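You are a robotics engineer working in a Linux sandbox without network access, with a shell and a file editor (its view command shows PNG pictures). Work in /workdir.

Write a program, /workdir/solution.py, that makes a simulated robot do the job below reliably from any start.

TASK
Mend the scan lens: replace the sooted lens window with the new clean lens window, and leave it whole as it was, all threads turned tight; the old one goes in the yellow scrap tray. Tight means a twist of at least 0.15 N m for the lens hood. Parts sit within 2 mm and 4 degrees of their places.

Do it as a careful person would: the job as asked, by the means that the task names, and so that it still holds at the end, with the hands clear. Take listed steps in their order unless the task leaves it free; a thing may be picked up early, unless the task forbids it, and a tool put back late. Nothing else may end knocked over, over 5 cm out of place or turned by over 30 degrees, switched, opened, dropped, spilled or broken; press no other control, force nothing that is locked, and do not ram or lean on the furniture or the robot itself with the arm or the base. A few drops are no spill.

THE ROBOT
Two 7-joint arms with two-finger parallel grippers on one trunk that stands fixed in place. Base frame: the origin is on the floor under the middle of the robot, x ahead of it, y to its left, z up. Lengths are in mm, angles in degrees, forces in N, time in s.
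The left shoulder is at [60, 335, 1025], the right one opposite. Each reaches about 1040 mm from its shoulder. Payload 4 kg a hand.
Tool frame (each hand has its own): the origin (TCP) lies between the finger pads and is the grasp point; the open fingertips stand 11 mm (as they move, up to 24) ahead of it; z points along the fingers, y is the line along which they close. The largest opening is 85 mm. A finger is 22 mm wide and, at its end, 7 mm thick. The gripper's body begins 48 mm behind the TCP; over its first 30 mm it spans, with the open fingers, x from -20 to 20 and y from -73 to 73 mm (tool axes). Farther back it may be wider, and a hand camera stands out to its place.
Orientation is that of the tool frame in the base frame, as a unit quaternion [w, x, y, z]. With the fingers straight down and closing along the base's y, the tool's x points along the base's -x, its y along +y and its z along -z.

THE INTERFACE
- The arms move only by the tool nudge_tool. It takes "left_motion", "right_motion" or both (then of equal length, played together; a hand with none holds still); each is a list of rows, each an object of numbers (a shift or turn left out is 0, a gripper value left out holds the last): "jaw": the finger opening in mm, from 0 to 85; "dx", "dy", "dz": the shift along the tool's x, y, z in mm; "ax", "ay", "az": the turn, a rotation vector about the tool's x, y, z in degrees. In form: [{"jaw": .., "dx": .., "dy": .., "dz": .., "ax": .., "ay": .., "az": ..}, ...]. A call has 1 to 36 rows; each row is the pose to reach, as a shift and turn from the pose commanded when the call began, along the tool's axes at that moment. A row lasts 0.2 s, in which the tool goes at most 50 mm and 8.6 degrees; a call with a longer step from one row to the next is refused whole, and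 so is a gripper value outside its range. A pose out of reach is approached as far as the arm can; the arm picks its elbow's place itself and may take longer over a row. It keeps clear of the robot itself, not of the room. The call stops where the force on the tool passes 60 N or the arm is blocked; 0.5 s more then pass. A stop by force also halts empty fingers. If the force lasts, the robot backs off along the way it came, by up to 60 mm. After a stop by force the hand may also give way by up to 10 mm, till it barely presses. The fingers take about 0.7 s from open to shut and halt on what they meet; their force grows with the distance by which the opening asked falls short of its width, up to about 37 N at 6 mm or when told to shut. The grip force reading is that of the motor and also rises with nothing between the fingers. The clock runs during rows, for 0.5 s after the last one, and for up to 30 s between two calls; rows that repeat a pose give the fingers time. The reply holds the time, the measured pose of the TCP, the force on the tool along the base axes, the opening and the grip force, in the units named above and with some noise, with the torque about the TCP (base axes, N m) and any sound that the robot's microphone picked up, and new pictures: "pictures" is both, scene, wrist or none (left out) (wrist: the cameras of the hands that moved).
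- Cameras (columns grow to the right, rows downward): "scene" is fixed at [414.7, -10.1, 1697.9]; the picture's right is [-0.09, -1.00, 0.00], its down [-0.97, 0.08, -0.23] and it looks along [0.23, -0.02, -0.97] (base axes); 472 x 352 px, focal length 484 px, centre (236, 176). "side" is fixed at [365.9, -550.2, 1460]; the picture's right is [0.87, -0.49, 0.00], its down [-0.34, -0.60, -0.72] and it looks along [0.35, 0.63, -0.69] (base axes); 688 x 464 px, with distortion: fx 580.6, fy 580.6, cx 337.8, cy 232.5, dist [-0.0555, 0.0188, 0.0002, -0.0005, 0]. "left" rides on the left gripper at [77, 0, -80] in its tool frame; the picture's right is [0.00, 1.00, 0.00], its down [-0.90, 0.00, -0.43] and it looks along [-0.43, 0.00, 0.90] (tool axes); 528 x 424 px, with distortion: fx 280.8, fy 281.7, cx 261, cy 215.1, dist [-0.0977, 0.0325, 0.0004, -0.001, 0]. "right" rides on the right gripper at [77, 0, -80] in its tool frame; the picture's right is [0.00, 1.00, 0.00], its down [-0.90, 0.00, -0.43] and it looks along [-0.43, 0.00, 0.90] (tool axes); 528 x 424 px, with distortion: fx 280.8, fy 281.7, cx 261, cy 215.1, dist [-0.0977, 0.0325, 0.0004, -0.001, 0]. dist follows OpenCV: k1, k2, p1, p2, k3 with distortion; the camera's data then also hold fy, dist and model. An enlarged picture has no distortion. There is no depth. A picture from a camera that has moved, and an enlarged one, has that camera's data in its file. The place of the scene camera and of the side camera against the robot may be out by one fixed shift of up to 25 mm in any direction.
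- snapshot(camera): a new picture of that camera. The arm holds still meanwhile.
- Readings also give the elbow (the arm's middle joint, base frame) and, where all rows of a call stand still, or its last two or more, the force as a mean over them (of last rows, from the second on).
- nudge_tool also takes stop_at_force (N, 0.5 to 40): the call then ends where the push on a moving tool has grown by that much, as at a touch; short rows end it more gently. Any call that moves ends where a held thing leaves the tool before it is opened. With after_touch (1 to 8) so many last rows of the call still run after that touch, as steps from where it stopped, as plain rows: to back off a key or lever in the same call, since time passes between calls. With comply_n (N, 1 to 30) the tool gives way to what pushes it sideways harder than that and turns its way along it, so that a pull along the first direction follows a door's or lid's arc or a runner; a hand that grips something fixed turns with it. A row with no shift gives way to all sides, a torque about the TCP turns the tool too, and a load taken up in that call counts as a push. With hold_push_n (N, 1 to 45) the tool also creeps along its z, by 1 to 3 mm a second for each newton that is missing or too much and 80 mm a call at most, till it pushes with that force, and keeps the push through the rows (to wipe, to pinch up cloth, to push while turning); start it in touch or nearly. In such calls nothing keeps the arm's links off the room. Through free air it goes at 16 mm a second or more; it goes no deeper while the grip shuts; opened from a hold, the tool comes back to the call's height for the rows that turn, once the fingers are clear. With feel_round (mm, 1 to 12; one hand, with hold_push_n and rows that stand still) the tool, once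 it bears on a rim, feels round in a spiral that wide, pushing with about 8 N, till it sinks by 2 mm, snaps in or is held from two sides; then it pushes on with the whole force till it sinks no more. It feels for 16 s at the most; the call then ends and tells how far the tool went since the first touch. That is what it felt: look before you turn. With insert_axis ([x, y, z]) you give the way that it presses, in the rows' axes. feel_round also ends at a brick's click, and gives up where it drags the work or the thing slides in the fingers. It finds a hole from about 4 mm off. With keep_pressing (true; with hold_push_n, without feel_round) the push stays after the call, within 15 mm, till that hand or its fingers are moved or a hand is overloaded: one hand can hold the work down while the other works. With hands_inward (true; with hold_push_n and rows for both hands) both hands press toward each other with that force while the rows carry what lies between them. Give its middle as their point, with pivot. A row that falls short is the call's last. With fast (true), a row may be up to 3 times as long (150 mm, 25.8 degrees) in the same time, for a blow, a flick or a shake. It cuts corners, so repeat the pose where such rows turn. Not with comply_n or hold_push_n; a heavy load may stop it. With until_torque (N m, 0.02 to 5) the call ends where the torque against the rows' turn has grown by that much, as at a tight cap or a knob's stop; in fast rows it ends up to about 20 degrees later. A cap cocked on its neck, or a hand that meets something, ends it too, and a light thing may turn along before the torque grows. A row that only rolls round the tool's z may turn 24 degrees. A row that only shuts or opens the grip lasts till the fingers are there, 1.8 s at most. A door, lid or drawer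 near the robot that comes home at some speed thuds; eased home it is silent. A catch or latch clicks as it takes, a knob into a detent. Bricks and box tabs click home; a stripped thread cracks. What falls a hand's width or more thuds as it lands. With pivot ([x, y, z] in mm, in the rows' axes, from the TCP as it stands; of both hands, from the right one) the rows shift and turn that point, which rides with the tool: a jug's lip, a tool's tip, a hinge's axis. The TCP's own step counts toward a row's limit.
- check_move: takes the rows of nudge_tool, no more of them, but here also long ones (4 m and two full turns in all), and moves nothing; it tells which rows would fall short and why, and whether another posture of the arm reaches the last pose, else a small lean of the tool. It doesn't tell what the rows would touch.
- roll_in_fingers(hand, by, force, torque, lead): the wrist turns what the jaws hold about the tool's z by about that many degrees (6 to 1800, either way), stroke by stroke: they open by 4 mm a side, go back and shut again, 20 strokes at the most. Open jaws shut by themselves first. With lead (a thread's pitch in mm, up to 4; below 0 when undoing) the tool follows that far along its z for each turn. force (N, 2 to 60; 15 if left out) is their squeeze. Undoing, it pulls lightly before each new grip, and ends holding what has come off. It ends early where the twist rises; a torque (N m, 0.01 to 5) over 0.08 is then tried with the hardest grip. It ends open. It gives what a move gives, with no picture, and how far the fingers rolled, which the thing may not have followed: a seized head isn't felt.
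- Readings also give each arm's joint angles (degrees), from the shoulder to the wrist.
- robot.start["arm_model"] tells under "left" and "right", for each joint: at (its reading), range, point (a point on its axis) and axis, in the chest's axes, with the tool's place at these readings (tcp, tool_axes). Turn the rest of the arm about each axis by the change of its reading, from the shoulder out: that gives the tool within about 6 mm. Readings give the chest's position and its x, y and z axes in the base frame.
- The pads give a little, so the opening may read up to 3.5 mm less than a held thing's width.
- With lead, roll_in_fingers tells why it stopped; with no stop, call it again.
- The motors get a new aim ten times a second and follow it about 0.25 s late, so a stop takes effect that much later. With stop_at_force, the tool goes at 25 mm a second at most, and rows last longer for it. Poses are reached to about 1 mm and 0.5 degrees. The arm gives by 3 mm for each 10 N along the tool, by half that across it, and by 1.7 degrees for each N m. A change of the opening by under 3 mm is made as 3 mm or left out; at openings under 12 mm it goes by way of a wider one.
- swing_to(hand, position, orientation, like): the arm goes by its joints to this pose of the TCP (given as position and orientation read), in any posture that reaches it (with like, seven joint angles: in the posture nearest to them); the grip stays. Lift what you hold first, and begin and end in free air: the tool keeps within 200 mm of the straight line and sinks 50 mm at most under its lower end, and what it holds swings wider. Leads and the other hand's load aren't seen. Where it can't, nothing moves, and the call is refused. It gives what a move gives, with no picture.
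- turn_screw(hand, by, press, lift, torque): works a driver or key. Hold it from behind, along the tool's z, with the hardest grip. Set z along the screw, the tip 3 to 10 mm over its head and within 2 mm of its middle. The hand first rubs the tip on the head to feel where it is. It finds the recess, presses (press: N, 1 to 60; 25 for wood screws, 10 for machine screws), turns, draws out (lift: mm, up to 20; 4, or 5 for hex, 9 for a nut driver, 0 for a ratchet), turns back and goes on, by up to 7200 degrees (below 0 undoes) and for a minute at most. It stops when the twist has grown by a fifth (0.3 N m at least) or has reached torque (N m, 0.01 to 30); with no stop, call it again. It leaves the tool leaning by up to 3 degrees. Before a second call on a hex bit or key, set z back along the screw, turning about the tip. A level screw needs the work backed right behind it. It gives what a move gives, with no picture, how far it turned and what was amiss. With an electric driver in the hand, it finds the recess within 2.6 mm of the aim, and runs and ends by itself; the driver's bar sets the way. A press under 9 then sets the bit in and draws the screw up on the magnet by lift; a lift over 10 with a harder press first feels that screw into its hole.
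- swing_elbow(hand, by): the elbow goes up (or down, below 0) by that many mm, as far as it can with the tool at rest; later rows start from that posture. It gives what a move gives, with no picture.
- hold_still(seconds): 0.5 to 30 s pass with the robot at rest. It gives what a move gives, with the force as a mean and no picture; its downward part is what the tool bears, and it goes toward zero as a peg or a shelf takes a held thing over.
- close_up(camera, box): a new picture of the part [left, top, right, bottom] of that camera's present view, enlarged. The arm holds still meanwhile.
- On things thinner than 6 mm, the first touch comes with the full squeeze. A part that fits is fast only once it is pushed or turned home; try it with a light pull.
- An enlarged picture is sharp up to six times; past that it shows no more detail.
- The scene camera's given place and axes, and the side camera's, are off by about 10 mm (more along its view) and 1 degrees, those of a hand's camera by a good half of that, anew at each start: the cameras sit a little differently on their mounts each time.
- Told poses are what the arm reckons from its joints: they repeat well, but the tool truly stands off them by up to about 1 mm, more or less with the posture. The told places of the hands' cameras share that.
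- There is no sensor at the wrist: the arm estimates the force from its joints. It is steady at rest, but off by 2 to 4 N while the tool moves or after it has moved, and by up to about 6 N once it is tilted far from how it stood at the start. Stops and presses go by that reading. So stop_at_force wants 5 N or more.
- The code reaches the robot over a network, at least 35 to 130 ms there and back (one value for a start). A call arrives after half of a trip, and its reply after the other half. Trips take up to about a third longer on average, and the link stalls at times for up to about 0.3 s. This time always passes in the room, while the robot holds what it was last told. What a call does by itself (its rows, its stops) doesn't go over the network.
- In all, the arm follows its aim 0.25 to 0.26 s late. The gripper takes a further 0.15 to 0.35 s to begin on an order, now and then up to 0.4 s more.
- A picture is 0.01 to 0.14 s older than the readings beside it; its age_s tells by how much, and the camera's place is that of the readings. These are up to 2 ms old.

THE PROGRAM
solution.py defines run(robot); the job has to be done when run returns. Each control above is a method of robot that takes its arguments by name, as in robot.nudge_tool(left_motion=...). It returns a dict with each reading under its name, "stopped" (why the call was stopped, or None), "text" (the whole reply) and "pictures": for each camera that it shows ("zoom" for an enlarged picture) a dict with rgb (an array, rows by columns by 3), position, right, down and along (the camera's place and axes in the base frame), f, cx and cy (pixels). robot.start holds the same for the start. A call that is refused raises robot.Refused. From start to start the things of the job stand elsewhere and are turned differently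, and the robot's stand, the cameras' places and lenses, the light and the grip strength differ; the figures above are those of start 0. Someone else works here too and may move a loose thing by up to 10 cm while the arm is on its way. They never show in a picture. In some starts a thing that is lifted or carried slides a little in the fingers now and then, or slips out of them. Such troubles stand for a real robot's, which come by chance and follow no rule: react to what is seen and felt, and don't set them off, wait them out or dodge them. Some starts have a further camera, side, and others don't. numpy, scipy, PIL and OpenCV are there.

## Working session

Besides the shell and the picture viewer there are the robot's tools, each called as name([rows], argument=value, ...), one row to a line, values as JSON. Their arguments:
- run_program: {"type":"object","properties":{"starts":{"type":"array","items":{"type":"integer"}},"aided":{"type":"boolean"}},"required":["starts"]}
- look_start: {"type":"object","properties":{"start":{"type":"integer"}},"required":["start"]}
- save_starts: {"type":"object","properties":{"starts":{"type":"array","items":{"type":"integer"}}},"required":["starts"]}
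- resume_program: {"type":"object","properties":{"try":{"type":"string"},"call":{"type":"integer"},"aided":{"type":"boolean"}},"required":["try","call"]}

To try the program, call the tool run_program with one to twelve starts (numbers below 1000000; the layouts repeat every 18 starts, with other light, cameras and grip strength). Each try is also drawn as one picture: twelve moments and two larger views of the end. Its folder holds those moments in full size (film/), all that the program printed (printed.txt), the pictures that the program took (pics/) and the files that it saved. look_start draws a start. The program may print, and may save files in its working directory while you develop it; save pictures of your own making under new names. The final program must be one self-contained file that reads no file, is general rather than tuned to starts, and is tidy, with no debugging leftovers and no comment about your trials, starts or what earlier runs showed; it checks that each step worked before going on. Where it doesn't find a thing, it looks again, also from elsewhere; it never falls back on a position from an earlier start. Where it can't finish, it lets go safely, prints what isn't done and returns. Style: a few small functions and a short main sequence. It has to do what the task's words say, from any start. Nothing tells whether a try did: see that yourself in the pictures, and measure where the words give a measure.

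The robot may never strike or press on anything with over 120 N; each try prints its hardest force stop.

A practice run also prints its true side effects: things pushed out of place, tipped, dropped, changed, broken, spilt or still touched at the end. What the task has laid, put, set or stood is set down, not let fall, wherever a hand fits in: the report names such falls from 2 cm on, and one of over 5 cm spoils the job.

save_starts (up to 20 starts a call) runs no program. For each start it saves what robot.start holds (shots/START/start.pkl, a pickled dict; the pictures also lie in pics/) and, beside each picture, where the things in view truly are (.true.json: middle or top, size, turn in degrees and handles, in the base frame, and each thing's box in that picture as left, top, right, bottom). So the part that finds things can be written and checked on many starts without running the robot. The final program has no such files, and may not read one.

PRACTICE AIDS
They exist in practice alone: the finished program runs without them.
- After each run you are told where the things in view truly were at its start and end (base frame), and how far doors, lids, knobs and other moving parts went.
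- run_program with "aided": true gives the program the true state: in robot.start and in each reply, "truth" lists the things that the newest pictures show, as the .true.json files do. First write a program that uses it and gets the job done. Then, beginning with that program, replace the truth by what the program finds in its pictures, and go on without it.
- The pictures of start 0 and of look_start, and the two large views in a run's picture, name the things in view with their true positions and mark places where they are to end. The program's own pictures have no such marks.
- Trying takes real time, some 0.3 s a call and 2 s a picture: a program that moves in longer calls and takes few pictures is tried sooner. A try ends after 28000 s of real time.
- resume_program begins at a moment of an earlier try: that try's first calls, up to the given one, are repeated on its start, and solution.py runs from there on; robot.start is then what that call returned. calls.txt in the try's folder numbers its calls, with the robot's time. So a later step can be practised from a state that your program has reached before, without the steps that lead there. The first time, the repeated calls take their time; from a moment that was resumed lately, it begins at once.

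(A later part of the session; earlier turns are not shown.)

run_program(starts=[0,1,3,4,5,7,14,16], aided=true)

```text
start 0: the program ran to its end; ended at 201 s after 66 calls; force stops 0; side effects: none; picture: runs/010_start0/film.png
truly, at the start (base frame, mm): scan lens middle [659.0, 24.0, 770.0], turned -92.0 degrees; clean lens window middle [619.0, -230.0, 753.0], turned -103.0 degrees; window collar middle [659.0, 24.0, 808.0], turned -92.0 degrees; lens hood middle [659.0, 24.0, 806.0], turned -92.0 degrees; sooted lens window middle [659.0, 24.0, 803.0], turned -92.0 degrees; lens scrap top [653.0, 195.0, 744.0], turned -75.0 degrees; yellow scrap tray middle [653.0, 195.0, 753.0], turned -75.0 degrees; lens parts board middle [606.0, -238.0, 743.0], turned -90.0 degrees
truly, at the end (base frame, mm): scan lens middle [658.0, 24.0, 770.0], turned -78.0 degrees; clean lens window middle [619.0, -230.0, 753.0], turned -103.0 degrees; window collar middle [659.0, 24.0, 808.0], turned -78.0 degrees; lens hood middle [658.0, 24.0, 809.0], turned 41.0 degrees; sooted lens window middle [659.0, 24.0, 803.0], turned -78.0 degrees; lens scrap top [653.0, 195.0, 744.0], turned -75.0 degrees; lens parts board middle [606.0, -238.0, 743.0], turned -90.0 degrees; yellow scrap tray middle [653.0, 195.0, 753.0], turned -75.0 degrees
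Not done: the lens hood did not come off

start 1: the program ran to its end; ended at 348 s after 206 calls; force stops 0; side effects: lens hood is still touched; picture: runs/010_start1/film.png
truly, at the start (base frame, mm): scan lens middle [660.0, -29.0, 770.0], turned -123.0 degrees; clean lens window middle [469.0, -143.0, 753.0], turned -96.0 degrees; window collar middle [660.0, -29.0, 808.0], turned -123.0 degrees; lens hood middle [660.0, -29.0, 806.0], turned -123.0 degrees; sooted lens window middle [660.0, -29.0, 803.0], turned -123.0 degrees; lens scrap top [840.0, 131.0, 744.0], turned -128.0 degrees; lens parts board middle [533.0, -148.0, 743.0], turned -133.0 degrees; scan lens leaflet middle [732.0, -300.0, 873.0], turned -133.0 degrees; amber laser shield middle [846.0, -457.0, 1060.0], slid to 165.0 (shut 0.0, open 165.0); yellow scrap tray middle [840.0, 131.0, 753.0], turned -128.0 degrees
truly, at the end (base frame, mm): scan lens middle [660.0, -29.0, 770.0], turned -122.0 degrees; clean lens window middle [661.0, -29.0, 803.0], turned -93.0 degrees; window collar middle [661.0, -30.0, 808.0], turned -120.0 degrees; lens hood middle [500.0, -291.0, 1046.0], turned -126.0 degrees; sooted lens window middle [827.0, 129.0, 751.0], turned -111.0 degrees; lens scrap top [837.0, 134.0, 744.0], turned -128.0 degrees; scan lens leaflet middle [732.0, -300.0, 873.0], turned -133.0 degrees; lens parts board middle [532.0, -148.0, 743.0], turned -133.0 degrees; amber laser shield middle [846.0, -457.0, 1060.0], slid to 165.0 (shut 0.0, open 165.0)
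truly, parts that move: amber laser shield slides from 0 (shut) to 165 (open) mm: 165 at the start, 165 to 165 on the way, 165 at the end
Not done: the lens hood did not go onto its seat

start 3: the program ran to its end; ended at 211 s after 66 calls; force stops 0; side effects: none; picture: runs/010_start3/film.png
truly, at the start (base frame, mm): scan lens middle [619.0, -6.0, 770.0], turned -95.0 degrees; clean lens window middle [660.0, -221.0, 753.0], turned 98.0 degrees; window collar middle [619.0, -6.0, 808.0], turned -95.0 degrees; lens hood middle [619.0, -6.0, 806.0], turned -95.0 degrees; sooted lens window middle [619.0, -6.0, 803.0], turned -95.0 degrees; lens scrap top [591.0, 214.0, 744.0], turned -98.0 degrees; yellow scrap tray middle [591.0, 214.0, 753.0], turned -98.0 degrees; lens parts board middle [640.0, -207.0, 743.0], turned -113.0 degrees; grey spacer middle [838.0, 183.0, 748.0], turned -90.0 degrees; scan lens leaflet middle [890.0, -140.0, 873.0], turned -90.0 degrees
truly, at the end (base frame, mm): scan lens middle [618.0, -7.0, 770.0], turned -84.0 degrees; clean lens window middle [660.0, -221.0, 753.0], turned 98.0 degrees; window collar middle [618.0, -7.0, 808.0], turned -84.0 degrees; lens hood middle [618.0, -7.0, 809.0], turned -34.0 degrees; sooted lens window middle [618.0, -7.0, 803.0], turned -84.0 degrees; lens scrap top [591.0, 214.0, 744.0], turned -98.0 degrees; yellow scrap tray middle [591.0, 214.0, 753.0], turned -98.0 degrees; lens parts board middle [640.0, -207.0, 743.0], turned -113.0 degrees
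Not done: the lens hood did not come off

start 4: the program ran to its end; ended at 211 s after 68 calls; force stops 0; side effects: none; picture: runs/010_start4/film.png
truly, at the start (base frame, mm): scan lens middle [655.0, 85.0, 770.0], turned -43.0 degrees; clean lens window middle [731.0, -96.0, 753.0], turned -126.0 degrees; window collar middle [655.0, 85.0, 808.0], turned -43.0 degrees; lens hood middle [655.0, 85.0, 806.0], turned -43.0 degrees; sooted lens window middle [655.0, 85.0, 803.0], turned -43.0 degrees; lens scrap top [722.0, 308.0, 744.0], turned -65.0 degrees; lens parts board middle [689.0, -173.0, 743.0], turned -86.0 degrees; yellow scrap tray middle [722.0, 308.0, 753.0], turned -65.0 degrees; scan lens leaflet middle [919.0, -90.0, 873.0], turned -90.0 degrees
truly, at the end (base frame, mm): scan lens middle [653.0, 85.0, 770.0], turned -31.0 degrees; clean lens window middle [731.0, -96.0, 753.0], turned -126.0 degrees; window collar middle [653.0, 85.0, 808.0], turned -31.0 degrees; lens hood middle [653.0, 85.0, 809.0], turned 94.0 degrees; sooted lens window middle [653.0, 85.0, 803.0], turned -31.0 degrees; lens scrap top [722.0, 308.0, 744.0], turned -65.0 degrees; yellow scrap tray middle [722.0, 308.0, 753.0], turned -65.0 degrees; lens parts board middle [689.0, -173.0, 743.0], turned -86.0 degrees
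Not done: the lens hood did not come off

start 5: the program ran to its end; ended at 208 s after 70 calls; force stops 0; side effects: none; picture: runs/010_start5/film.png
truly, at the start (base frame, mm): scan lens middle [615.0, -12.0, 770.0], turned -84.0 degrees; clean lens window middle [711.0, -173.0, 753.0], turned 157.0 degrees; window collar middle [615.0, -12.0, 808.0], turned -84.0 degrees; lens hood middle [615.0, -12.0, 806.0], turned -84.0 degrees; sooted lens window middle [615.0, -12.0, 803.0], turned -84.0 degrees; lens scrap top [634.0, 254.0, 744.0], turned -78.0 degrees; yellow scrap tray middle [634.0, 254.0, 753.0], turned -78.0 degrees; lens parts board middle [645.0, -198.0, 743.0], turned -93.0 degrees
truly, at the end (base frame, mm): scan lens middle [615.0, -12.0, 770.0], turned -69.0 degrees; clean lens window middle [711.0, -173.0, 753.0], turned 157.0 degrees; window collar middle [616.0, -12.0, 808.0], turned -69.0 degrees; lens hood middle [615.0, -12.0, 809.0], turned -20.0 degrees; sooted lens window middle [615.0, -12.0, 803.0], turned -69.0 degrees; lens scrap top [634.0, 254.0, 744.0], turned -78.0 degrees; yellow scrap tray middle [634.0, 254.0, 753.0], turned -78.0 degrees; lens parts board middle [645.0, -198.0, 743.0], turned -93.0 degrees
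Not done: the lens hood did not come off

start 7: the program ran to its end; ended at 204 s after 66 calls; force stops 0; side effects: none; picture: runs/010_start7/film.png
truly, at the start (base frame, mm): scan lens middle [642.0, 41.0, 770.0], turned -100.0 degrees; clean lens window middle [584.0, -251.0, 753.0], turned 98.0 degrees; window collar middle [642.0, 41.0, 808.0], turned -100.0 degrees; lens hood middle [642.0, 41.0, 806.0], turned -100.0 degrees; sooted lens window middle [642.0, 41.0, 803.0], turned -100.0 degrees; lens scrap top [633.0, 252.0, 744.0], turned -65.0 degrees; yellow scrap tray middle [633.0, 252.0, 753.0], turned -65.0 degrees; lens parts board middle [646.0, -219.0, 743.0], turned -68.0 degrees; grey spacer middle [838.0, 183.0, 748.0], turned -90.0 degrees
truly, at the end (base frame, mm): scan lens middle [639.0, 41.0, 770.0], turned -77.0 degrees; clean lens window middle [584.0, -251.0, 753.0], turned 98.0 degrees; window collar middle [639.0, 41.0, 808.0], turned -77.0 degrees; lens hood middle [639.0, 41.0, 809.0], turned 42.0 degrees; sooted lens window middle [639.0, 41.0, 803.0], turned -76.0 degrees; lens scrap top [633.0, 252.0, 744.0], turned -65.0 degrees; yellow scrap tray middle [633.0, 252.0, 753.0], turned -65.0 degrees; lens parts board middle [646.0, -219.0, 743.0], turned -68.0 degrees
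Not done: the lens hood did not come off

start 14: the program ran to its end; ended at 222 s after 83 calls; force stops 0; side effects: none; picture: runs/010_start14/film.png
truly, at the start (base frame, mm): scan lens middle [612.0, -122.0, 770.0], turned -106.0 degrees; clean lens window middle [689.0, -361.0, 753.0], turned -114.0 degrees; window collar middle [612.0, -122.0, 808.0], turned -106.0 degrees; lens hood middle [612.0, -122.0, 806.0], turned -106.0 degrees; sooted lens window middle [612.0, -122.0, 803.0], turned -106.0 degrees; lens scrap top [611.0, 123.0, 744.0], turned -100.0 degrees; yellow scrap tray middle [611.0, 123.0, 753.0], turned -100.0 degrees; lens parts board middle [655.0, -337.0, 743.0], turned -91.0 degrees
truly, at the end (base frame, mm): scan lens middle [612.0, -123.0, 770.0], turned -67.0 degrees; clean lens window middle [689.0, -361.0, 753.0], turned -114.0 degrees; window collar middle [611.0, -122.0, 808.0], turned -67.0 degrees; lens hood middle [612.0, -123.0, 809.0], turned -7.0 degrees; sooted lens window middle [611.0, -122.0, 803.0], turned -67.0 degrees; lens scrap top [611.0, 123.0, 744.0], turned -100.0 degrees; lens parts board middle [655.0, -337.0, 743.0], turned -91.0 degrees; yellow scrap tray middle [611.0, 123.0, 753.0], turned -100.0 degrees
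Not done: the lens hood did not come off

start 16: the program ran to its end; ended at 186 s after 68 calls; force stops 0; side effects: lens hood is still touched; picture: runs/010_start16/film.png
truly, at the start (base frame, mm): scan lens middle [738.0, 114.0, 770.0], turned -53.0 degrees; clean lens window middle [673.0, -75.0, 753.0], turned -176.0 degrees; window collar middle [738.0, 114.0, 808.0], turned -53.0 degrees; lens hood middle [738.0, 114.0, 806.0], turned -53.0 degrees; sooted lens window middle [738.0, 114.0, 803.0], turned -53.0 degrees; lens scrap top [700.0, 370.0, 744.0], turned -105.0 degrees; lens parts board middle [669.0, -141.0, 743.0], turned -81.0 degrees; yellow scrap tray middle [700.0, 370.0, 753.0], turned -105.0 degrees
truly, at the end (base frame, mm): scan lens middle [738.0, 114.0, 770.0], turned -53.0 degrees; clean lens window middle [673.0, -75.0, 753.0], turned -176.0 degrees; window collar middle [738.0, 114.0, 808.0], turned -52.0 degrees; lens hood middle [499.0, 290.0, 1042.0], turned 120.0 degrees; sooted lens window middle [738.0, 114.0, 803.0], turned -52.0 degrees; lens scrap top [700.0, 370.0, 744.0], turned -105.0 degrees; yellow scrap tray middle [700.0, 370.0, 753.0], turned -105.0 degrees; lens parts board middle [669.0, -141.0, 743.0], turned -81.0 degrees
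Not done: the left arm did not get to its place
```

```bash
cd /workdir && for s in 0 14 7 16; do echo == $s; sed -n '/grasp ->/,$p' runs/010_start$s/log.txt | cut -c1-330; done
```

```text
== 0
[61 74s]    grasp -> [ 0.54  0.   27.99] 
[62 138s]     . roll_ l {'by': -1800, 'force': 25, 'torque': 0.5, 'lead': -1.0} [657.8, 23.0, 822.0] z [ 0.1 -0. ] w 67.1 F [-0.2, -1.8, 1.1] j 45.9 -157.8 fingers rolled: -840.0 strokes: 5
[62 138s]       TRUE lens hood [658.0, 24.0, 808.0] tilt 0 yaw 27.0
[63 138s]     . nudge l  [657.8, 24.1, 821.8] z [ 0.1 -0. ] w 66.8 F [-0.3, -2.2, 1.3] j 46.1 -157.7
[64 195s]     . roll_ l {'by': -1800, 'force': 25, 'torque': 0.5, 'lead': -1.0} [658.3, 23.3, 824.0] z [-0.6 -0.1] w 68.1 F [-0.4, -0.6, -0.1] j 43.7 -15.5 fingers rolled: -379.0 strokes: 5 stopped: the twist at the wrist rose to the torque asked for
[64 195s] SETBACK in remove_hood : the lens hood did not come off
[65 196s]     . nudge l  [658.2, 23.4, 859.8] z [-0.6 -0.1] w 68.1 F [-0.1, -0.8, -0.4] j 41.0 -15.5
[66 201s]     . nudge l  [499.2, 289.4, 1060.0] z [ 0.2 -0.1] w 68.1 F [0.4, -0.8, -0.5] j 81.2 138.7
[66 201s] END real 342
== 14
[78 85s]    grasp -> [ 0.18 -0.   27.58] 
[79 159s]     . roll_ r {'by': -1800, 'force': 25, 'torque': 0.5, 'lead': -1.0} [612.4, -122.3, 821.9] z [-1.   0.9] w 66.6 F [2.2, -0.8, 0.6] j 69.4 162.4 fingers rolled: -780.0 strokes: 5
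[79 159s]       TRUE lens hood [612.0, -122.0, 808.0] tilt 0 yaw -44.0
[80 160s]     . nudge r  [611.6, -122.8, 822.0] z [-0.   0.5] w 66.6 F [2.5, 0.5, 1.1] j 70.8 161.3
[81 218s]     . roll_ r {'by': -1800, 'force': 25, 'torque': 0.5, 'lead': -1.0} [612.3, -123.0, 823.0] z [-0.   1.2] w 67.3 F [-0.3, 0.2, 1.0] j 71.5 51.7 fingers rolled: -378.0 strokes: 5 stopped: the twist at the wrist rose to the torque asked for
[81 218s] SETBACK in remove_hood : the lens hood did not come off
[82 219s]     . nudge r  [611.7, -123.5, 859.5] z [-0.   1.2] w 67.3 F [0.6, 1.1, -0.2] j 69.6 52.4
[83 222s]     . nudge r  [499.2, -289.4, 1060.6] z [0.1 0.3] w 67.3 F [1.3, 1.4, -1.3] j 80.7 135.0
[83 222s] END real 351
== 7
[61 77s]    grasp -> [-0.29  0.   26.68] 
[62 140s]     . roll_ l {'by': -1800, 'force': 25, 'torque': 0.5, 'lead': -1.0} [643.1, 41.6, 821.4] z [-0.4 -1.4] w 67.2 F [0.0, -0.6, -0.5] j 54.3 -160.4 fingers rolled: -840.0 strokes: 5
[62 140s]       TRUE lens hood [642.0, 41.0, 808.0] tilt 0 yaw 21.0
[63 140s]     . nudge l  [642.1, 40.9, 820.8] z [ 0.4 -0.1] w 66.8 F [-0.9, 1.0, -1.3] j 54.7 -161.3
[64 198s]     . roll_ l {'by': -1800, 'force': 25, 'torque': 0.5, 'lead': -1.0} [641.8, 41.0, 821.7] z [0.6 0.2] w 68.0 F [0.7, 1.2, -0.3] j 54.1 -37.4 fingers rolled: -379.0 strokes: 5 stopped: the twist at the wrist rose to the torque asked for
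[64 198s]       TRUE scan lens [639.0, 41.0, 770.0] tilt 0 yaw -77.0
[64 198s]       TRUE window collar [639.0, 41.0, 808.0] tilt 0 yaw -77.0
[64 198s]       TRUE lens hood [639.0, 41.0, 809.0] tilt 0 yaw 42.0
[64 198s]       TRUE sooted lens window [639.0, 41.0, 803.0] tilt 0 yaw -76.0
[64 198s] SETBACK in remove_hood : the lens hood did not come off
[65 199s]     . nudge l  [642.0, 41.5, 859.5] z [0.6 0.2] w 68.0 F [1.2, 0.1, -1.2] j 51.6 -37.2
[66 204s]     . nudge l  [499.7, 289.2, 1061.2] z [0.2 0. ] w 68.0 F [0.3, 0.6, -1.1] j 80.6 134.1
[66 204s] END real 332
== 16
[61 79s]    grasp -> [ 0.39 -0.   26.86] 
[62 141s]     . roll_ l {'by': -1800, 'force': 25, 'torque': 0.5, 'lead': -1.0} [738.1, 114.9, 822.7] z [ 0.6 -0.9] w 67.9 F [2.4, 0.5, 0.9] j 27.2 -146.6 fingers rolled: -820.0 strokes: 5
[62 141s]       TRUE lens hood [738.0, 114.0, 808.0] tilt 0 yaw 47.0
[63 142s]     . nudge l  [737.8, 112.7, 823.7] z [0.  0.1] w 67.9 F [1.2, 0.7, 1.4] j 24.1 -147.4
[64 178s]     . roll_ l {'by': -1800, 'force': 25, 'torque': 0.5, 'lead': -1.0} [738.6, 114.2, 829.3] z [0.2 0.2] w 53.4 F [3.3, 1.4, -0.6] j 23.3 -155.9 fingers rolled: -370.0 strokes: 3 stopped: it has come off its thread and is still held
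[64 178s]       TRUE lens hood [738.0, 113.0, 813.0] tilt 0 yaw 57.0
[64 178s] park  left lens hood [ 0.39 -0.   26.86] (left)
[64 178s]    free_place  lens hood (left) -> [613.53  84.05   0.  ] 
[64 178s] set_down  left lens hood [ 0.39 -0.   26.86] [613.53  84.05   0.  ] 
[65 180s]     . nudge l  [738.7, 115.1, 851.0] z [0.2 0.2] w 53.4 F [2.5, 0.3, -1.8] j 20.4 -156.3
[65 180s]       TRUE lens hood [738.0, 114.0, 835.0] tilt 0 yaw 57.0
[66 182s]     . nudge l  [648.2, 93.0, 836.6] z [-0.1  0.2] w 53.4 F [1.3, 0.7, 0.5] j 59.2 -175.5 left hand out of reach, approached as far as the arm can: row 7 (row 7: joint 7 at its end (1 is at the shoulder); short by 11.0 mm and 4.0 degrees)
[66 182s]       TRUE lens hood [648.0, 93.0, 820.0] tilt 0 yaw 103.0
[66 182s] SETBACK in set_down : the left arm did not get to its place
[67 184s]     . nudge l  [646.9, 91.7, 848.8] z [-0.2  0.2] w 53.4 F [-0.1, 0.9, 1.5] j 58.5 -175.4 left hand out of reach, approached as far as the arm can: row 2 (row 2: joint 7 at its end (1 is at the shoulder); short by 12.0 mm and 0.0 degrees)
[67 184s]       TRUE lens hood [647.0, 91.0, 832.0] tilt 1 yaw 103.0
[68 186s]     . nudge l  [498.4, 290.6, 1058.8] z [ 0.  -0.2] w 53.4 F [0.3, -0.7, 0.7] j 83.9 -159.7
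[68 186s]       TRUE lens hood [499.0, 290.0, 1043.0] tilt 1 yaw 120.0
[68 186s] END real 320
```

```bash
cd /workdir && sed -n '/grasp ->/,$p' runs/010_start1/log.txt | grep -v candidates | cut -c1-220 | head -170
```

```text
[63 79s]    grasp -> [-0.52 -0.   27.3 ] 
[64 149s]     . roll_ r {'by': -1800, 'force': 25, 'torque': 0.5, 'lead': -1.0} [660.8, -29.8, 822.2] z [-0.3  1.9] w 66.8 F [-0.7, 0.1, 0.2] j 45.4 165.7 fingers rolled: -770.0 strokes: 5
[64 149s]       TRUE lens hood [660.0, -29.0, 808.0] tilt 0 yaw -72.0
[65 150s]     . nudge r  [660.0, -28.8, 822.5] z [ 0.2 -0.3] w 66.8 F [-1.3, 0.3, 0.6] j 44.3 165.0
[66 185s]     . roll_ r {'by': -1800, 'force': 25, 'torque': 0.5, 'lead': -1.0} [660.7, -29.5, 828.5] z [-0.1  0.3] w 53.9 F [-0.1, 0.0, -0.5] j 44.1 157.2 fingers rolled: -350.0 strokes: 3 stopped: it has come off its t
[66 185s]       TRUE lens hood [661.0, -30.0, 813.0] tilt 0 yaw -82.0
[66 185s] park  right lens hood [-0.52 -0.   27.3 ] (right)
[66 185s]    free_place  lens hood (right) -> [ 567.94 -139.6     6.  ] 
[66 185s] set_down  right lens hood [-0.52 -0.   27.3 ] [ 567.94 -139.6     6.  ] 
[67 187s]     . nudge r  [659.8, -29.3, 850.8] z [-0.1  0.3] w 53.9 F [-1.2, -0.9, -1.2] j 42.6 157.7
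[67 187s]       TRUE lens hood [660.0, -29.0, 835.0] tilt 0 yaw -82.0
[68 189s]     . nudge r  [568.0, -139.9, 802.4] z [ 0.1 -0. ] w 53.9 F [-0.5, 0.3, 0.0] j 83.7 112.2
[68 189s]       TRUE lens hood [568.0, -140.0, 787.0] tilt 0 yaw -128.0
[70 190s]    fit pic70 lens hood [ 567.01 -139.66  775.11] 5 -> ([ 568.21 -140.09  773.4 ] [-0.12 -0.22  0.  ] 0.59) err [ 0.21 -1.09 -0.6 ]
[70 190s]    held_part right lens hood [-0.52 -0.   27.3 ] -> ([-0.43 -0.55 28.8 ] ([ 568.21 -140.09  773.4 ] [-0.12 -0.22  0.  ] 0.59)) 
[71 191s]     . nudge r  [568.2, -139.0, 785.9] z [0. 0.] w 53.9 F [-0.6, -0.2, -0.3] j 84.2 111.7
[71 191s]       TRUE lens hood [568.0, -139.0, 771.0] tilt 0 yaw -128.0
[72 194s]     . nudge r {'stop_at_force': 7} [568.1, -139.0, 774.7] z [ 0.1 -0. ] w 53.9 F [-0.3, 0.0, 0.7] j 84.5 111.3 stopped in row 8 (right hand): the force on the tool changed by as much as was asked; the commanded
[72 194s]       TRUE lens hood [568.0, -139.0, 759.0] tilt 0 yaw -128.0
[73 195s]     . nudge r  [568.2, -138.9, 774.7] z [ 0.1 -0. ] w 67.5 F [-0.1, 0.4, 0.5] j 84.5 111.3
[74 196s]     . nudge r  [567.9, -139.2, 809.0] z [ 0.1 -0. ] w 67.5 F [-0.6, 0.0, 0.4] j 83.5 112.2
[74 196s] remove_collar 
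[74 196s] grasp  right window collar
[75 197s]     . nudge r  [568.1, -138.6, 820.4] z [0.1 0.1] w 67.5 F [-1.2, -0.4, 1.6] j 82.9 112.6
[76 200s]     . nudge r  [661.0, -29.3, 867.5] z [0.  0.1] w 63.7 F [-0.7, -0.4, 0.4] j 40.8 120.7
[78 201s]    fit pic78 window collar [660.94 -30.1  800.3 ] 3 -> ([660.59 -29.92 800.71] [0. 0. 0.] 0.75) err [-0.41 -0.92 -0.29]
[78 201s]    fit pic78 window collar [660.8  -30.02 800.3 ] -> ([660.82 -30.01 800.3 ] [0. 0. 0.] 0.73) err [-0.18 -1.01 -0.7 ]
[78 201s]    measure  right window collar -> True 
[79 202s]     . nudge r  [660.9, -30.6, 841.3] z [0.  0.1] w 63.7 F [-1.0, -0.6, 1.2] j 43.3 120.1
[80 203s]     . nudge r {'stop_at_force': 10} [660.7, -30.1, 825.0] z [0.  0.1] w 63.7 F [-0.1, -0.5, 0.5] j 44.4 119.8
[81 205s]     . nudge r  [660.7, -30.0, 825.2] z [0.  0.1] w 43.0 F [0.0, -0.3, 0.8] j 44.4 119.8
[81 205s]    grasp -> [-0.12 -0.   24.9 ] 
[81 205s] park  right window collar [-0.12 -0.   24.9 ] (right)
[81 205s]    free_place  window collar (right) -> [557.94   6.4    0.  ] 
[81 205s] set_down  right window collar [-0.12 -0.   24.9 ] [557.94   6.4    0.  ] 
[82 206s]     . nudge r  [661.0, -29.5, 847.0] z [0.  0.1] w 43.0 F [-0.9, 0.1, -1.0] j 42.6 120.3
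[82 206s]       TRUE window collar [660.0, -29.0, 830.0] tilt 0 yaw -120.0
[83 208s]     . nudge r  [558.2, 6.3, 814.1] z [-0.1  0.1] w 43.0 F [-1.5, 0.0, 0.4] j 68.2 113.8
[83 208s]       TRUE window collar [558.0, 6.0, 797.0] tilt 0 yaw -113.0
[85 209s]    fit pic85 window collar [556.78   5.32 789.2 ] 5 -> ([557.02   5.42 788.82] [0.09 0.17 0.  ] 0.57) err [ 0.02 -0.58 -0.18]
[85 209s]    held_part right window collar [-0.12 -0.   24.9 ] -> ([ 0.3  -0.69 24.08] ([557.02   5.42 788.82] [0.09 0.17 0.  ] 0.57)) 
[86 210s]     . nudge r  [558.5, 6.7, 774.9] z [-0.1 -0.1] w 43.0 F [0.0, -0.4, 0.1] j 69.3 112.9
[86 210s]       TRUE window collar [558.0, 7.0, 758.0] tilt 0 yaw -113.0
[87 213s]     . nudge r {'stop_at_force': 7} [558.9, 7.4, 763.7] z [0. 0.] w 43.0 F [-1.0, -0.7, 0.9] j 69.5 112.7 stopped in row 8 (right hand): the force on the tool changed by as much as was asked; the commanded pose 
[87 213s]       TRUE window collar [558.0, 7.0, 747.0] tilt 0 yaw -113.0
[88 214s]     . nudge r  [558.6, 6.4, 763.9] z [0. 0.] w 58.4 F [-1.1, -0.2, -0.1] j 69.7 112.6
[89 215s]     . nudge r  [558.5, 6.6, 798.9] z [0. 0.] w 58.4 F [0.2, -1.5, -0.7] j 68.7 113.4
[89 215s] scrap_old_window 
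[89 215s] take_for  sooted window [833.94 132.4    0.  ]
[89 215s] grasp  left sooted window
[90 217s]     . nudge r  [558.2, 6.8, 859.4] z [0. 0.] w 58.4 F [-0.8, -0.5, 0.4] j 65.4 114.8
[91 220s]     . nudge r  [500.1, -290.1, 1060.2] z [-0.2  0. ] w 58.4 F [-0.2, -0.3, 0.1] j 80.6 139.7
[92 224s]     . nudge l  [660.2, -30.4, 867.8] z [-0.1 -0.1] w 56.3 F [1.7, 0.4, -1.6] j 24.8 117.8
[94 225s]    fit pic94 sooted window [660.94 -27.6  794.82] 3 -> ([660.42 -27.91 795.91] [0. 0. 0.] 0.60) err [ 0.42  1.09 -0.09]
[94 225s]    fit pic94 sooted window [661.04 -27.71 794.82] -> ([660.97 -27.72 794.82] [0. 0. 0.] 0.44) err [ 0.97  1.28 -1.18]
[94 225s]    measure  left sooted window -> True 
[95 226s]     . nudge l  [660.4, -28.9, 837.3] z [-0.1 -0.1] w 56.3 F [1.1, -1.1, 0.2] j 29.0 116.1
[96 228s]     . nudge l {'stop_at_force': 10} [660.6, -28.0, 825.1] z [-0.1 -0. ] w 56.3 F [1.2, 0.2, 2.2] j 30.3 115.6
[97 229s]     . nudge l  [660.6, -28.3, 825.6] z [-0.1 -0. ] w 35.7 F [1.6, 0.5, 0.9] j 30.2 115.6
[97 229s]    grasp -> [-0.6   0.   30.78] 
[97 229s]    take_for -> (left [-0.6   0.   30.78]) 
[97 229s] set_down  left sooted window [-0.6   0.   30.78] [833.94 132.4    4.  ] 
[98 230s]     . nudge l  [661.1, -27.8, 853.5] z [-0.1 -0.1] w 35.7 F [1.6, -0.1, 0.9] j 27.1 117.2
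[98 230s]       TRUE sooted lens window [661.0, -29.0, 831.0] tilt 0 yaw -121.0
[99 233s]     . nudge l  [823.2, 133.7, 805.2] z [18.5 -4.9] w 35.7 F [2.4, -0.7, 0.0] j 40.2 108.8
[99 233s]       TRUE sooted lens window [830.0, 131.0, 784.0] tilt 20 yaw -105.0
[101 234s]    fit pic101 sooted window [830.6  133.41 776.32] 5 -> ([834.92 135.18 774.11] [ 1.04 -4.95  0.  ] 0.24) err [4.92 4.18 2.11]
[101 234s]    held_part left sooted window [-0.6   0.   30.78] -> ([-3.23  3.06 33.43] ([834.92 135.18 774.11] [ 1.04 -4.95  0.  ] 0.24)) 
[102 235s]     . nudge l  [821.6, 129.6, 786.1] z [18.6 -4.8] w 35.7 F [1.6, -0.3, 1.3] j 41.3 107.6
[102 235s]       TRUE sooted lens window [829.0, 127.0, 765.0] tilt 20 yaw -105.0
[103 238s]     . nudge l {'stop_at_force': 7} [822.9, 130.2, 777.5] z [18.7 -4.9] w 35.7 F [1.5, 0.3, 1.4] j 41.4 107.4 stopped in row 8 (left hand): the force on the tool changed by as much as was asked; the commanded p
[103 238s]       TRUE sooted lens window [830.0, 127.0, 757.0] tilt 20 yaw -105.0
[104 239s]     . nudge l  [822.1, 130.6, 777.2] z [18.7 -4.8] w 50.4 F [2.1, 0.6, -0.4] j 41.8 107.2
[104 239s]       TRUE sooted lens window [827.0, 129.0, 751.0] tilt 0 yaw -111.0
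[104 239s]       TRUE yellow scrap tray [837.0, 134.0, 753.0] tilt 0 yaw -128.0
[105 240s]     . nudge l  [810.9, 133.9, 810.5] z [18.7 -4.9] w 50.4 F [2.5, -1.6, -1.2] j 45.6 105.8
[107 242s]    fit pic107 sooted window [827.44 130.9  742.82] 3 -> ([827.17 131.07 743.23] [0. 0. 0.] 0.80) err [ 0.17  2.07 -0.77]
[107 242s]    fit pic107 sooted window [825.61 130.55 744.82] -> ([825.6  130.82 744.82] [0. 0. 0.] 0.41) err [-1.4   1.82  0.82]
[107 242s]    measure  left sooted window -> True 
[108 242s] mount  clean window
[108 242s] take_for  clean window [659.94 -29.6    0.  ]
[108 242s] grasp  right clean window
[109 243s]     . nudge l  [810.5, 132.9, 858.1] z [18.7 -5. ] w 50.4 F [0.5, 0.1, -1.7] j 42.5 108.4
[110 246s]     . nudge l  [499.4, 289.7, 1059.9] z [ 0.2 -0.2] w 50.4 F [0.8, 0.0, 0.9] j 80.5 116.6
[111 249s]     . nudge r  [467.9, -142.9, 820.1] z [-0.4 -0. ] w 55.6 F [-1.0, -0.3, 0.2] j 102.8 108.8
[113 250s]    fit pic113 clean window [ 470.58 -144.34  742.77] 3 -> ([ 469.81 -144.03  744.68] [0. 0. 0.] 0.72) err [ 0.81 -1.03 -1.32]
[113 250s]    fit pic113 clean window [ 469.49 -143.88  745.3 ] -> ([ 469.47 -143.82  745.3 ] [0. 0. 0.] 0.80) err [ 0.47 -0.82 -0.7 ]
[113 250s]    measure  right clean window -> True 
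[114 252s]     . nudge r  [468.6, -143.4, 787.0] z [-0.4 -0. ] w 55.6 F [-0.7, 0.3, 0.4] j 103.9 106.6
[115 253s]     . nudge r {'stop_at_force': 10} [468.5, -144.1, 775.5] z [-0.4 -0. ] w 55.3 F [-0.6, -0.3, 1.3] j 104.4 105.9
[116 254s]     . nudge r  [468.4, -143.9, 775.7] z [-0.4 -0. ] w 36.0 F [-0.7, -0.3, 2.1] j 104.4 105.9
[116 254s]    grasp -> [-1.1   0.   30.39] 
[116 254s]    take_for -> (right [-1.1   0.   30.39]) 
[116 254s] insert  right clean window [-1.1   0.   30.39]
[117 256s]     . nudge r  [468.7, -143.8, 806.2] z [-0.4 -0. ] w 36.0 F [-1.4, -0.9, -1.1] j 103.3 107.4
[117 256s]       TRUE clean lens window [469.0, -144.0, 784.0] tilt 0 yaw -96.0
[118 258s]     . nudge r  [658.1, -28.6, 852.9] z [ 0.1 -0.1] w 36.0 F [-1.1, -0.5, -0.4] j 43.0 119.8
[118 258s]       TRUE clean lens window [659.0, -29.0, 831.0] tilt 1 yaw -94.0
[120 260s]    fit pic120 clean window [658.66 -30.1  822.51] 5 -> ([659.29 -30.12 821.98] [ 0.14 -0.84  0.  ] 0.67) err [ 1.29 -1.12 -1.02]
[120 260s]    held_part right clean window [-1.1   0.   30.39] -> ([-1.78 -0.49 30.63] ([659.29 -30.12 821.98] [ 0.14 -0.84  0.  ] 0.67)) 
[122 261s]    fit pic122 scan lens [659.19 -29.6  739.3 ] -> ([660.28 -29.73 739.3 ] [0. 0. 0.] 0.69) err [ 0.28 -0.73 -0.7 ]
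[122 261s]    see_lens  right ((20 [659.29 -30.12 821.98]) (20 [659.29 -30.12 836.98])) -> [660.28 -29.73 739.3 ] 
[123 263s]     . nudge r  [657.6, -28.9, 833.5] z [ 0.1 -0.1] w 36.0 F [-0.7, 0.0, -0.2] j 44.5 119.4
[123 263s]       TRUE clean lens window [658.0, -29.0, 811.0] tilt 0 yaw -94.0
[124 265s]     . nudge r {'stop_at_force': 10} [659.3, -28.0, 830.0] z [ 0.1 -0.1] w 36.0 F [-0.4, -1.4, 1.5] j 44.1 119.5 stopped in row 5 (right hand): the force on the tool changed by as much as was asked; the command
[124 265s]       TRUE clean lens window [660.0, -28.0, 808.0] tilt 1 yaw -94.0
[125 266s]     . nudge r  [658.0, -27.8, 853.3] z [ 0.1 -0. ] w 36.0 F [-0.6, -0.8, -0.8] j 42.9 119.9
[125 266s]       TRUE clean lens window [658.0, -28.0, 831.0] tilt 1 yaw -94.0
[126 267s]     . nudge r  [658.1, -28.2, 853.0] z [ 0.1 -0.1] w 36.0 F [-1.0, -0.9, -0.8] j 42.9 119.9
[128 268s]    fit pic128 clean window [659.09 -29.92 822.38] 5 -> ([659.31 -29.64 822.25] [0.71 0.8  0.  ] 0.65) err [ 1.31 -0.64 -0.75]
[128 268s]    held_part right clean window [-1.78 -0.49 30.63] -> ([-1.61 -0.8  30.86] ([659.31 -29.64 822.25] [0.71 0.8  0.  ] 0.65)) 
[130 269s]    fit pic130 scan lens [659.53 -29.73 739.3 ] -> ([660.3  -29.73 739.3 ] [0. 0. 0.] 0.70) err [ 0.3  -0.73 -0.7 ]
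[130 269s]    see_lens  right ((20 [659.31 -29.64 822.25]) (20 [659.31 -29.64 837.25])) -> [660.3  -29.73 739.3 ] 
[131 271s]     . nudge r  [657.8, -28.0, 834.1] z [ 0.1 -0.1] w 36.0 F [-1.1, 0.3, 0.4] j 44.3 119.5
[131 271s]       TRUE clean lens window [658.0, -28.0, 812.0] tilt 1 yaw -94.0
[132 272s]     . nudge r {'stop_at_force': 10} [659.8, -28.5, 826.2] z [ 0.2 -0. ] w 36.0 F [0.9, -1.7, 2.8] j 44.6 119.4
[132 272s]       TRUE clean lens window [660.0, -29.0, 804.0] tilt 1 yaw -94.0
[133 274s]     . nudge r  [658.8, -28.0, 824.0] z [ 0.1 -0. ] w 50.4 F [-0.1, -0.9, 0.8] j 44.8 119.3
[134 275s]     . nudge r  [658.8, -27.9, 859.3] z [ 0.1 -0. ] w 50.4 F [-1.5, -0.2, 0.0] j 42.1 120.0
[136 276s]    fit pic136 scan lens [660.3  -29.73 739.3 ] -> ([660.21 -29.6  739.3 ] [0. 0. 0.] 0.73) err [ 0.21 -0.6  -0.7 ]
[136 276s]    see_lens  right -> [660.21 -29.6  739.3 ] 
[138 278s]    fit pic138 clean window [660.71 -29.6  795.3 ] 3 -> ([660.53 -29.53 795.77] [0. 0. 0.] 0.70) err [ 0.53 -0.53 -0.23]
[138 278s]    fit pic138 clean window [660.79 -29.65 795.3 ] -> ([660.79 -29.67 795.3 ] [0. 0. 0.] 0.76) err [ 0.79 -0.67 -0.7 ]
[138 278s]    measure  right clean window -> True 
[138 278s] mount  window collar
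[138 278s] take_for  window collar [660.21 -29.6    0.  ]
[138 278s] grasp  right window collar
[139 279s]     . nudge r  [658.8, -28.1, 867.7] z [ 0.2 -0. ] w 50.4 F [-0.6, -0.4, -0.1] j 41.4 120.3
[140 280s]     . nudge r  [557.6, 6.3, 833.2] z [-0.1  0. ] w 64.4 F [-1.7, -0.2, 0.7] j 67.2 114.1
[142 282s]    fit pic142 window collar [557.94   6.4  739.3 ] 3 -> ([558.18   6.2  738.97] [0. 0. 0.] 0.79) err [ 0.18 -0.8  -1.03]
[142 282s]    fit pic142 window collar [558.03   6.25 739.3 ] -> ([558.05   6.25 739.3 ] [0. 0. 0.] 0.79) err [ 0.05 -0.75 -0.7 ]
[142 282s]    measure  right window collar -> True 
[143 283s]     . nudge r  [557.4, 6.4, 779.7] z [-0.2 -0.1] w 64.4 F [-1.2, -0.8, 0.2] j 69.4 112.9
[144 285s]     . nudge r {'stop_at_force': 10} [558.0, 6.5, 764.7] z [-0.1  0. ] w 64.4 F [-2.2, -0.9, 0.0] j 69.7 112.6
[145 286s]     . nudge r  [558.2, 6.2, 765.2] z [-0.1  0. ] w 43.0 F [-1.3, -1.3, 0.2] j 69.7 112.6
[145 286s]    grasp -> [ 0.11  0.   25.9 ] 
[145 286s]    take_for -> (right [ 0.11  0.   25.9 ]) 
[145 286s] insert  right window collar [ 0.11  0.   25.9 ]
[146 287s]     . nudge r  [557.7, 6.5, 815.1] z [-0.1  0. ] w 43.0 F [-0.4, 0.4, 0.0] j 68.0 113.6
[146 287s]       TRUE window collar [557.0, 6.0, 796.0] tilt 0 yaw -113.0
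[147 289s]     . nudge r  [660.2, -30.3, 848.4] z [0.  0.1] w 43.0 F [0.4, 0.0, 0.1] j 42.9 120.3
[147 289s]       TRUE window collar [660.0, -30.0, 830.0] tilt 0 yaw -120.0
[149 290s]    fit pic149 window collar [660.11 -30.21 822.5 ] 5 -> ([659.85 -30.31 822.6 ] [0.14 0.01 0.  ] 0.65) err [-0.15 -1.31 -0.4 ]
[149 290s]    held_part right window collar [ 0.11  0.   25.9 ] -> ([ 0.05 -1.06 25.9 ] ([659.85 -30.31 822.6 ] [0.14 0.01 0.  ] 0.65)) 
[151 292s]    fit pic151 scan lens [658.71 -29.6  739.3 ] -> ([660.04 -29.76 739.3 ] [0. 0. 0.] 0.62) err [ 0.04 -0.76 -0.7 ]
[151 292s]    see_lens  right ((24 [659.85 -30.31 822.6 ]) (24 [659.85 -30.31 836.6 ])) -> [660.04 -29.76 739.3 ] 
[152 293s]     . nudge r  [660.8, -28.5, 839.5] z [0.  0.1] w 43.0 F [-1.8, 0.9, -1.5] j 43.0 120.1
[152 293s]       TRUE window collar [661.0, -28.0, 821.0] tilt 0 yaw -120.0
[153 295s]     . nudge r {'stop_at_force': 10} [660.5, -29.0, 827.0] z [0.  0.1] w 43.0 F [-1.0, -0.6, 3.8] j 44.2 119.8
[153 295s]       TRUE window collar [660.0, -29.0, 808.0] tilt 0 yaw -120.0
[154 296s]     . nudge r  [660.3, -28.8, 824.3] z [0.  0.1] w 58.4 F [-1.1, -0.1, 1.2] j 44.4 119.8
[155 298s]     . nudge r  [659.9, -28.4, 859.2] z [0.  0.1] w 58.4 F [-1.3, -0.9, 0.4] j 41.6 120.5
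[157 299s]    fit pic157 scan lens [659.29 -29.76 739.3 ] -> ([660.29 -29.81 739.3 ] [0. 0. 0.] 0.70) err [ 0.29 -0.81 -0.7 ]
[157 299s]    see_lens  right -> [660.29 -29.81 739.3 ] 
[159 300s]    fit pic159 window collar [660.79 -29.81 800.3 ] 3 -> ([660.52 -29.53 800.59] [0. 0. 0.] 0.69) err [ 0.52 -0.53 -0.41]
[159 300s]    fit pic159 window collar [660.68 -29.6  800.3 ] -> ([660.67 -29.61 800.3 ] [0. 0. 0.] 0.79) err [ 0.67 -0.61 -0.7 ]
[159 300s]    measure  right window collar -> True 
[159 300s] mount  lens hood
[159 300s] take_for  lens hood [660.29 -29.81   0.  ]
[159 300s] grasp  right lens hood
[160 301s]     . nudge r  [660.1, -28.9, 867.8] z [0.  0.1] w 58.4 F [-0.2, 0.5, -1.3] j 41.0 120.7
[161 303s]     . nudge r  [567.7, -140.2, 821.0] z [0.1 0.1] w 74.5 F [-1.2, -0.8, -0.3] j 83.2 112.1
[161 303s]       TRUE lens hood [510.0, -140.0, 759.0] tilt 0 yaw -129.0
[162 304s]       TRUE lens hood [496.0, -141.0, 759.0] tilt 0 yaw -129.0
[163 304s]    fit pic163 lens hood [ 582.94 -131.6   745.3 ] 3 -> ([ 582.94 -131.6   745.3 ] [0. 0. 0.] 0.00) err [86.94  9.4  -0.7 ]
[163 304s]    measure  right lens hood -> False 
[166 306s]    fit pic166 lens hood [ 495.63 -142.27  742.3 ] 3 -> ([ 495.36 -141.25  745.77] [0. 0. 0.] 0.80) err [-0.64 -0.25 -0.23]
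[166 306s]    looks_clean pic166 [ 495.36 -141.25  771.77] -> False 
[166 306s]    spot_part  right pic164 lens hood 140 -> True 
[167 307s]     . nudge r  [494.5, -141.4, 820.6] z [0.1 0.1] w 74.5 F [0.0, -0.6, 0.4] j 98.1 108.5
```

```bash
cd /workdir && sed -n '/^\[167 /,$p' runs/010_start1/log.txt | grep -v "candidates\|see_lens\|held_part" | cut -c1-200 | head -60
```

```text
[167 307s]     . nudge r  [494.5, -141.4, 820.6] z [0.1 0.1] w 74.5 F [0.0, -0.6, 0.4] j 98.1 108.5
[169 308s]    fit pic169 lens hood [ 495.36 -141.25  745.77] 3 -> ([ 495.23 -141.18  745.9 ] [0. 0. 0.] 0.61) err [-0.77 -0.18 -0.1 ]
[169 308s]    fit pic169 lens hood [ 495.55 -141.34  745.3 ] -> ([ 495.55 -141.39  745.3 ] [0. 0. 0.] 0.57) err [-0.45 -0.39 -0.7 ]
[169 308s]    measure  right lens hood -> True 
[170 310s]     . nudge r  [495.5, -141.2, 798.1] z [-0.1  0. ] w 74.5 F [-1.4, -0.5, 0.3] j 98.7 107.5
[171 311s]     . nudge r {'stop_at_force': 10} [494.8, -141.3, 771.9] z [-0.1  0. ] w 74.5 F [-0.5, 1.1, 1.2] j 99.6 106.1
[172 313s]     . nudge r  [495.8, -140.8, 772.5] z [-0.1  0. ] w 53.9 F [-0.4, -1.5, 1.7] j 99.5 106.1
[172 313s]    grasp -> [-0.09 -0.   27.2 ] 
[172 313s]    take_for -> (right [-0.09 -0.   27.2 ]) 
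[172 313s] insert  right lens hood [-0.09 -0.   27.2 ]
[173 314s]     . nudge r  [495.4, -141.7, 802.8] z [-0.1  0. ] w 53.9 F [0.3, -0.2, -0.8] j 98.6 107.5
[173 314s]       TRUE lens hood [495.0, -142.0, 789.0] tilt 0 yaw -129.0
[174 317s]     . nudge r  [660.0, -29.0, 849.1] z [-0.1 -0.3] w 53.9 F [-0.6, -0.8, -0.6] j 42.2 119.5
[174 317s]       TRUE lens hood [660.0, -29.0, 836.0] tilt 0 yaw -126.0
[176 318s]    fit pic176 lens hood [660.55 -30.2  821.9 ] 5 -> ([656.72 -29.24 825.38] [-0.16  2.23  0.  ] 0.41) err [-3.28 -0.24  3.38]
[178 319s]    fit pic178 scan lens [658.79 -29.81 739.3 ] -> ([660.04 -29.68 739.3 ] [0. 0. 0.] 0.67) err [ 0.04 -0.68 -0.7 ]
[179 321s]     . nudge r  [664.1, -29.1, 841.2] z [-0.  -0.2] w 53.9 F [-1.0, -1.6, 1.9] j 41.2 119.9
[179 321s]       TRUE lens hood [664.0, -29.0, 828.0] tilt 0 yaw -126.0
[180 323s]     . nudge r {'stop_at_force': 10} [664.3, -29.6, 839.8] z [-0.  -0.1] w 53.9 F [-0.2, -0.7, 1.4] j 41.5 120.2 stopped in row 7 (right hand): the force on the tool changed by as much as wa
[180 323s]       TRUE lens hood [664.0, -30.0, 827.0] tilt 4 yaw -125.0
[181 324s]     . nudge r  [663.9, -29.3, 846.0] z [0. 0.] w 53.9 F [-1.0, 0.7, -0.4] j 41.4 120.2
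[181 324s]       TRUE lens hood [664.0, -29.0, 833.0] tilt 4 yaw -125.0
[182 324s]     . nudge r  [663.9, -29.5, 845.7] z [0. 0.] w 53.9 F [-1.0, 0.6, -0.5] j 41.4 120.2
[184 325s]    fit pic184 lens hood [660.54 -28.47 822.18] 5 -> ([659.93 -29.06 822.38] [1.18 5.35 0.  ] 0.45) err [-4.07  0.94  5.38]
[186 327s]    fit pic186 scan lens [659.29 -29.68 739.3 ] -> ([660.14 -29.64 739.3 ] [0. 0. 0.] 0.66) err [ 0.14 -0.64 -0.7 ]
[187 328s]     . nudge r  [664.7, -30.1, 840.7] z [-0.  -0.1] w 53.9 F [-0.6, -0.1, -0.4] j 41.5 120.3
[187 328s]       TRUE lens hood [665.0, -30.0, 828.0] tilt 4 yaw -125.0
[188 330s]     . nudge r {'stop_at_force': 10} [664.7, -29.9, 839.9] z [-0.  -0.1] w 53.9 F [-1.1, -0.5, 0.9] j 41.5 120.3 stopped in row 6 (right hand): the force on the tool changed by as much as wa
[189 331s]     . nudge r  [664.3, -29.9, 845.1] z [0. 0.] w 53.9 F [-0.8, -0.4, -0.9] j 41.4 120.3
[189 331s]       TRUE lens hood [664.0, -30.0, 832.0] tilt 4 yaw -125.0
[190 332s]     . nudge r  [664.4, -30.1, 845.2] z [0. 0.] w 53.9 F [-0.9, -0.5, -0.5] j 41.3 120.3
[192 333s]    fit pic192 lens hood [660.83 -28.66 821.78] 5 -> ([657.58 -27.79 824.36] [1.49 4.39 0.  ] 0.25) err [-6.42  2.21  7.36]
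[194 334s]    fit pic194 scan lens [659.39 -29.64 739.3 ] -> ([660.19 -29.38 739.3 ] [0. 0. 0.] 0.65) err [ 0.19 -0.38 -0.7 ]
[195 335s]     . nudge r  [666.9, -31.2, 840.0] z [-0.1  0.1] w 53.9 F [-1.8, -0.2, 3.1] j 41.0 120.7
[195 335s]       TRUE lens hood [667.0, -31.0, 827.0] tilt 4 yaw -125.0
[196 337s]     . nudge r {'stop_at_force': 10} [667.0, -31.6, 839.4] z [-0.  -0.1] w 53.9 F [-1.7, -1.5, -0.5] j 41.0 120.6 stopped in row 6 (right hand): the force on the tool changed by as much as w
[196 337s]       TRUE lens hood [667.0, -32.0, 826.0] tilt 7 yaw -125.0
[197 338s]     . nudge r  [666.9, -31.3, 843.6] z [0. 0.] w 53.9 F [-0.7, -0.4, -0.6] j 40.7 120.7
[197 338s]       TRUE lens hood [667.0, -31.0, 831.0] tilt 7 yaw -125.0
[198 339s]     . nudge r  [666.9, -31.4, 843.3] z [0. 0.] w 53.9 F [-0.5, -0.3, -0.2] j 40.7 120.7
[200 340s]    fit pic200 lens hood [660.08 -28.59 822.46] 5 -> ([657.82 -28.27 823.45] [0.5  2.01 0.  ] 0.20) err [-9.18  2.73  9.45]
[202 341s]    fit pic202 scan lens [659.44 -30.13 739.3 ] -> ([660.06 -29.73 739.3 ] [0. 0. 0.] 0.68) err [ 0.06 -0.73 -0.7 ]
[203 343s]     . nudge r  [669.3, -32.2, 839.6] z [0. 0.] w 53.9 F [-0.6, -0.1, 3.0] j 40.2 121.0
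[203 343s]       TRUE lens hood [669.0, -32.0, 827.0] tilt 7 yaw -125.0
[204 344s]     . nudge r {'stop_at_force': 10} [669.5, -32.4, 839.7] z [-0.  -0.1] w 53.9 F [-0.7, -1.3, 0.9] j 40.1 121.0 stopped in row 6 (right hand): the force on the tool changed by as much as wa
[204 344s] SETBACK in insert : the lens hood did not go onto its seat
[205 345s]     . nudge r  [668.8, -32.6, 859.0] z [0. 0.] w 53.9 F [-1.0, 0.2, 0.2] j 38.8 121.4
[205 345s]       TRUE lens hood [669.0, -33.0, 846.0] tilt 7 yaw -125.0
[206 348s]     . nudge r  [499.7, -290.2, 1059.3] z [0.  0.1] w 53.9 F [-0.3, -0.4, 0.6] j 81.0 139.1
[206 348s]       TRUE lens hood [500.0, -290.0, 1046.0] tilt 7 yaw -126.0
[206 348s] END real 536
```

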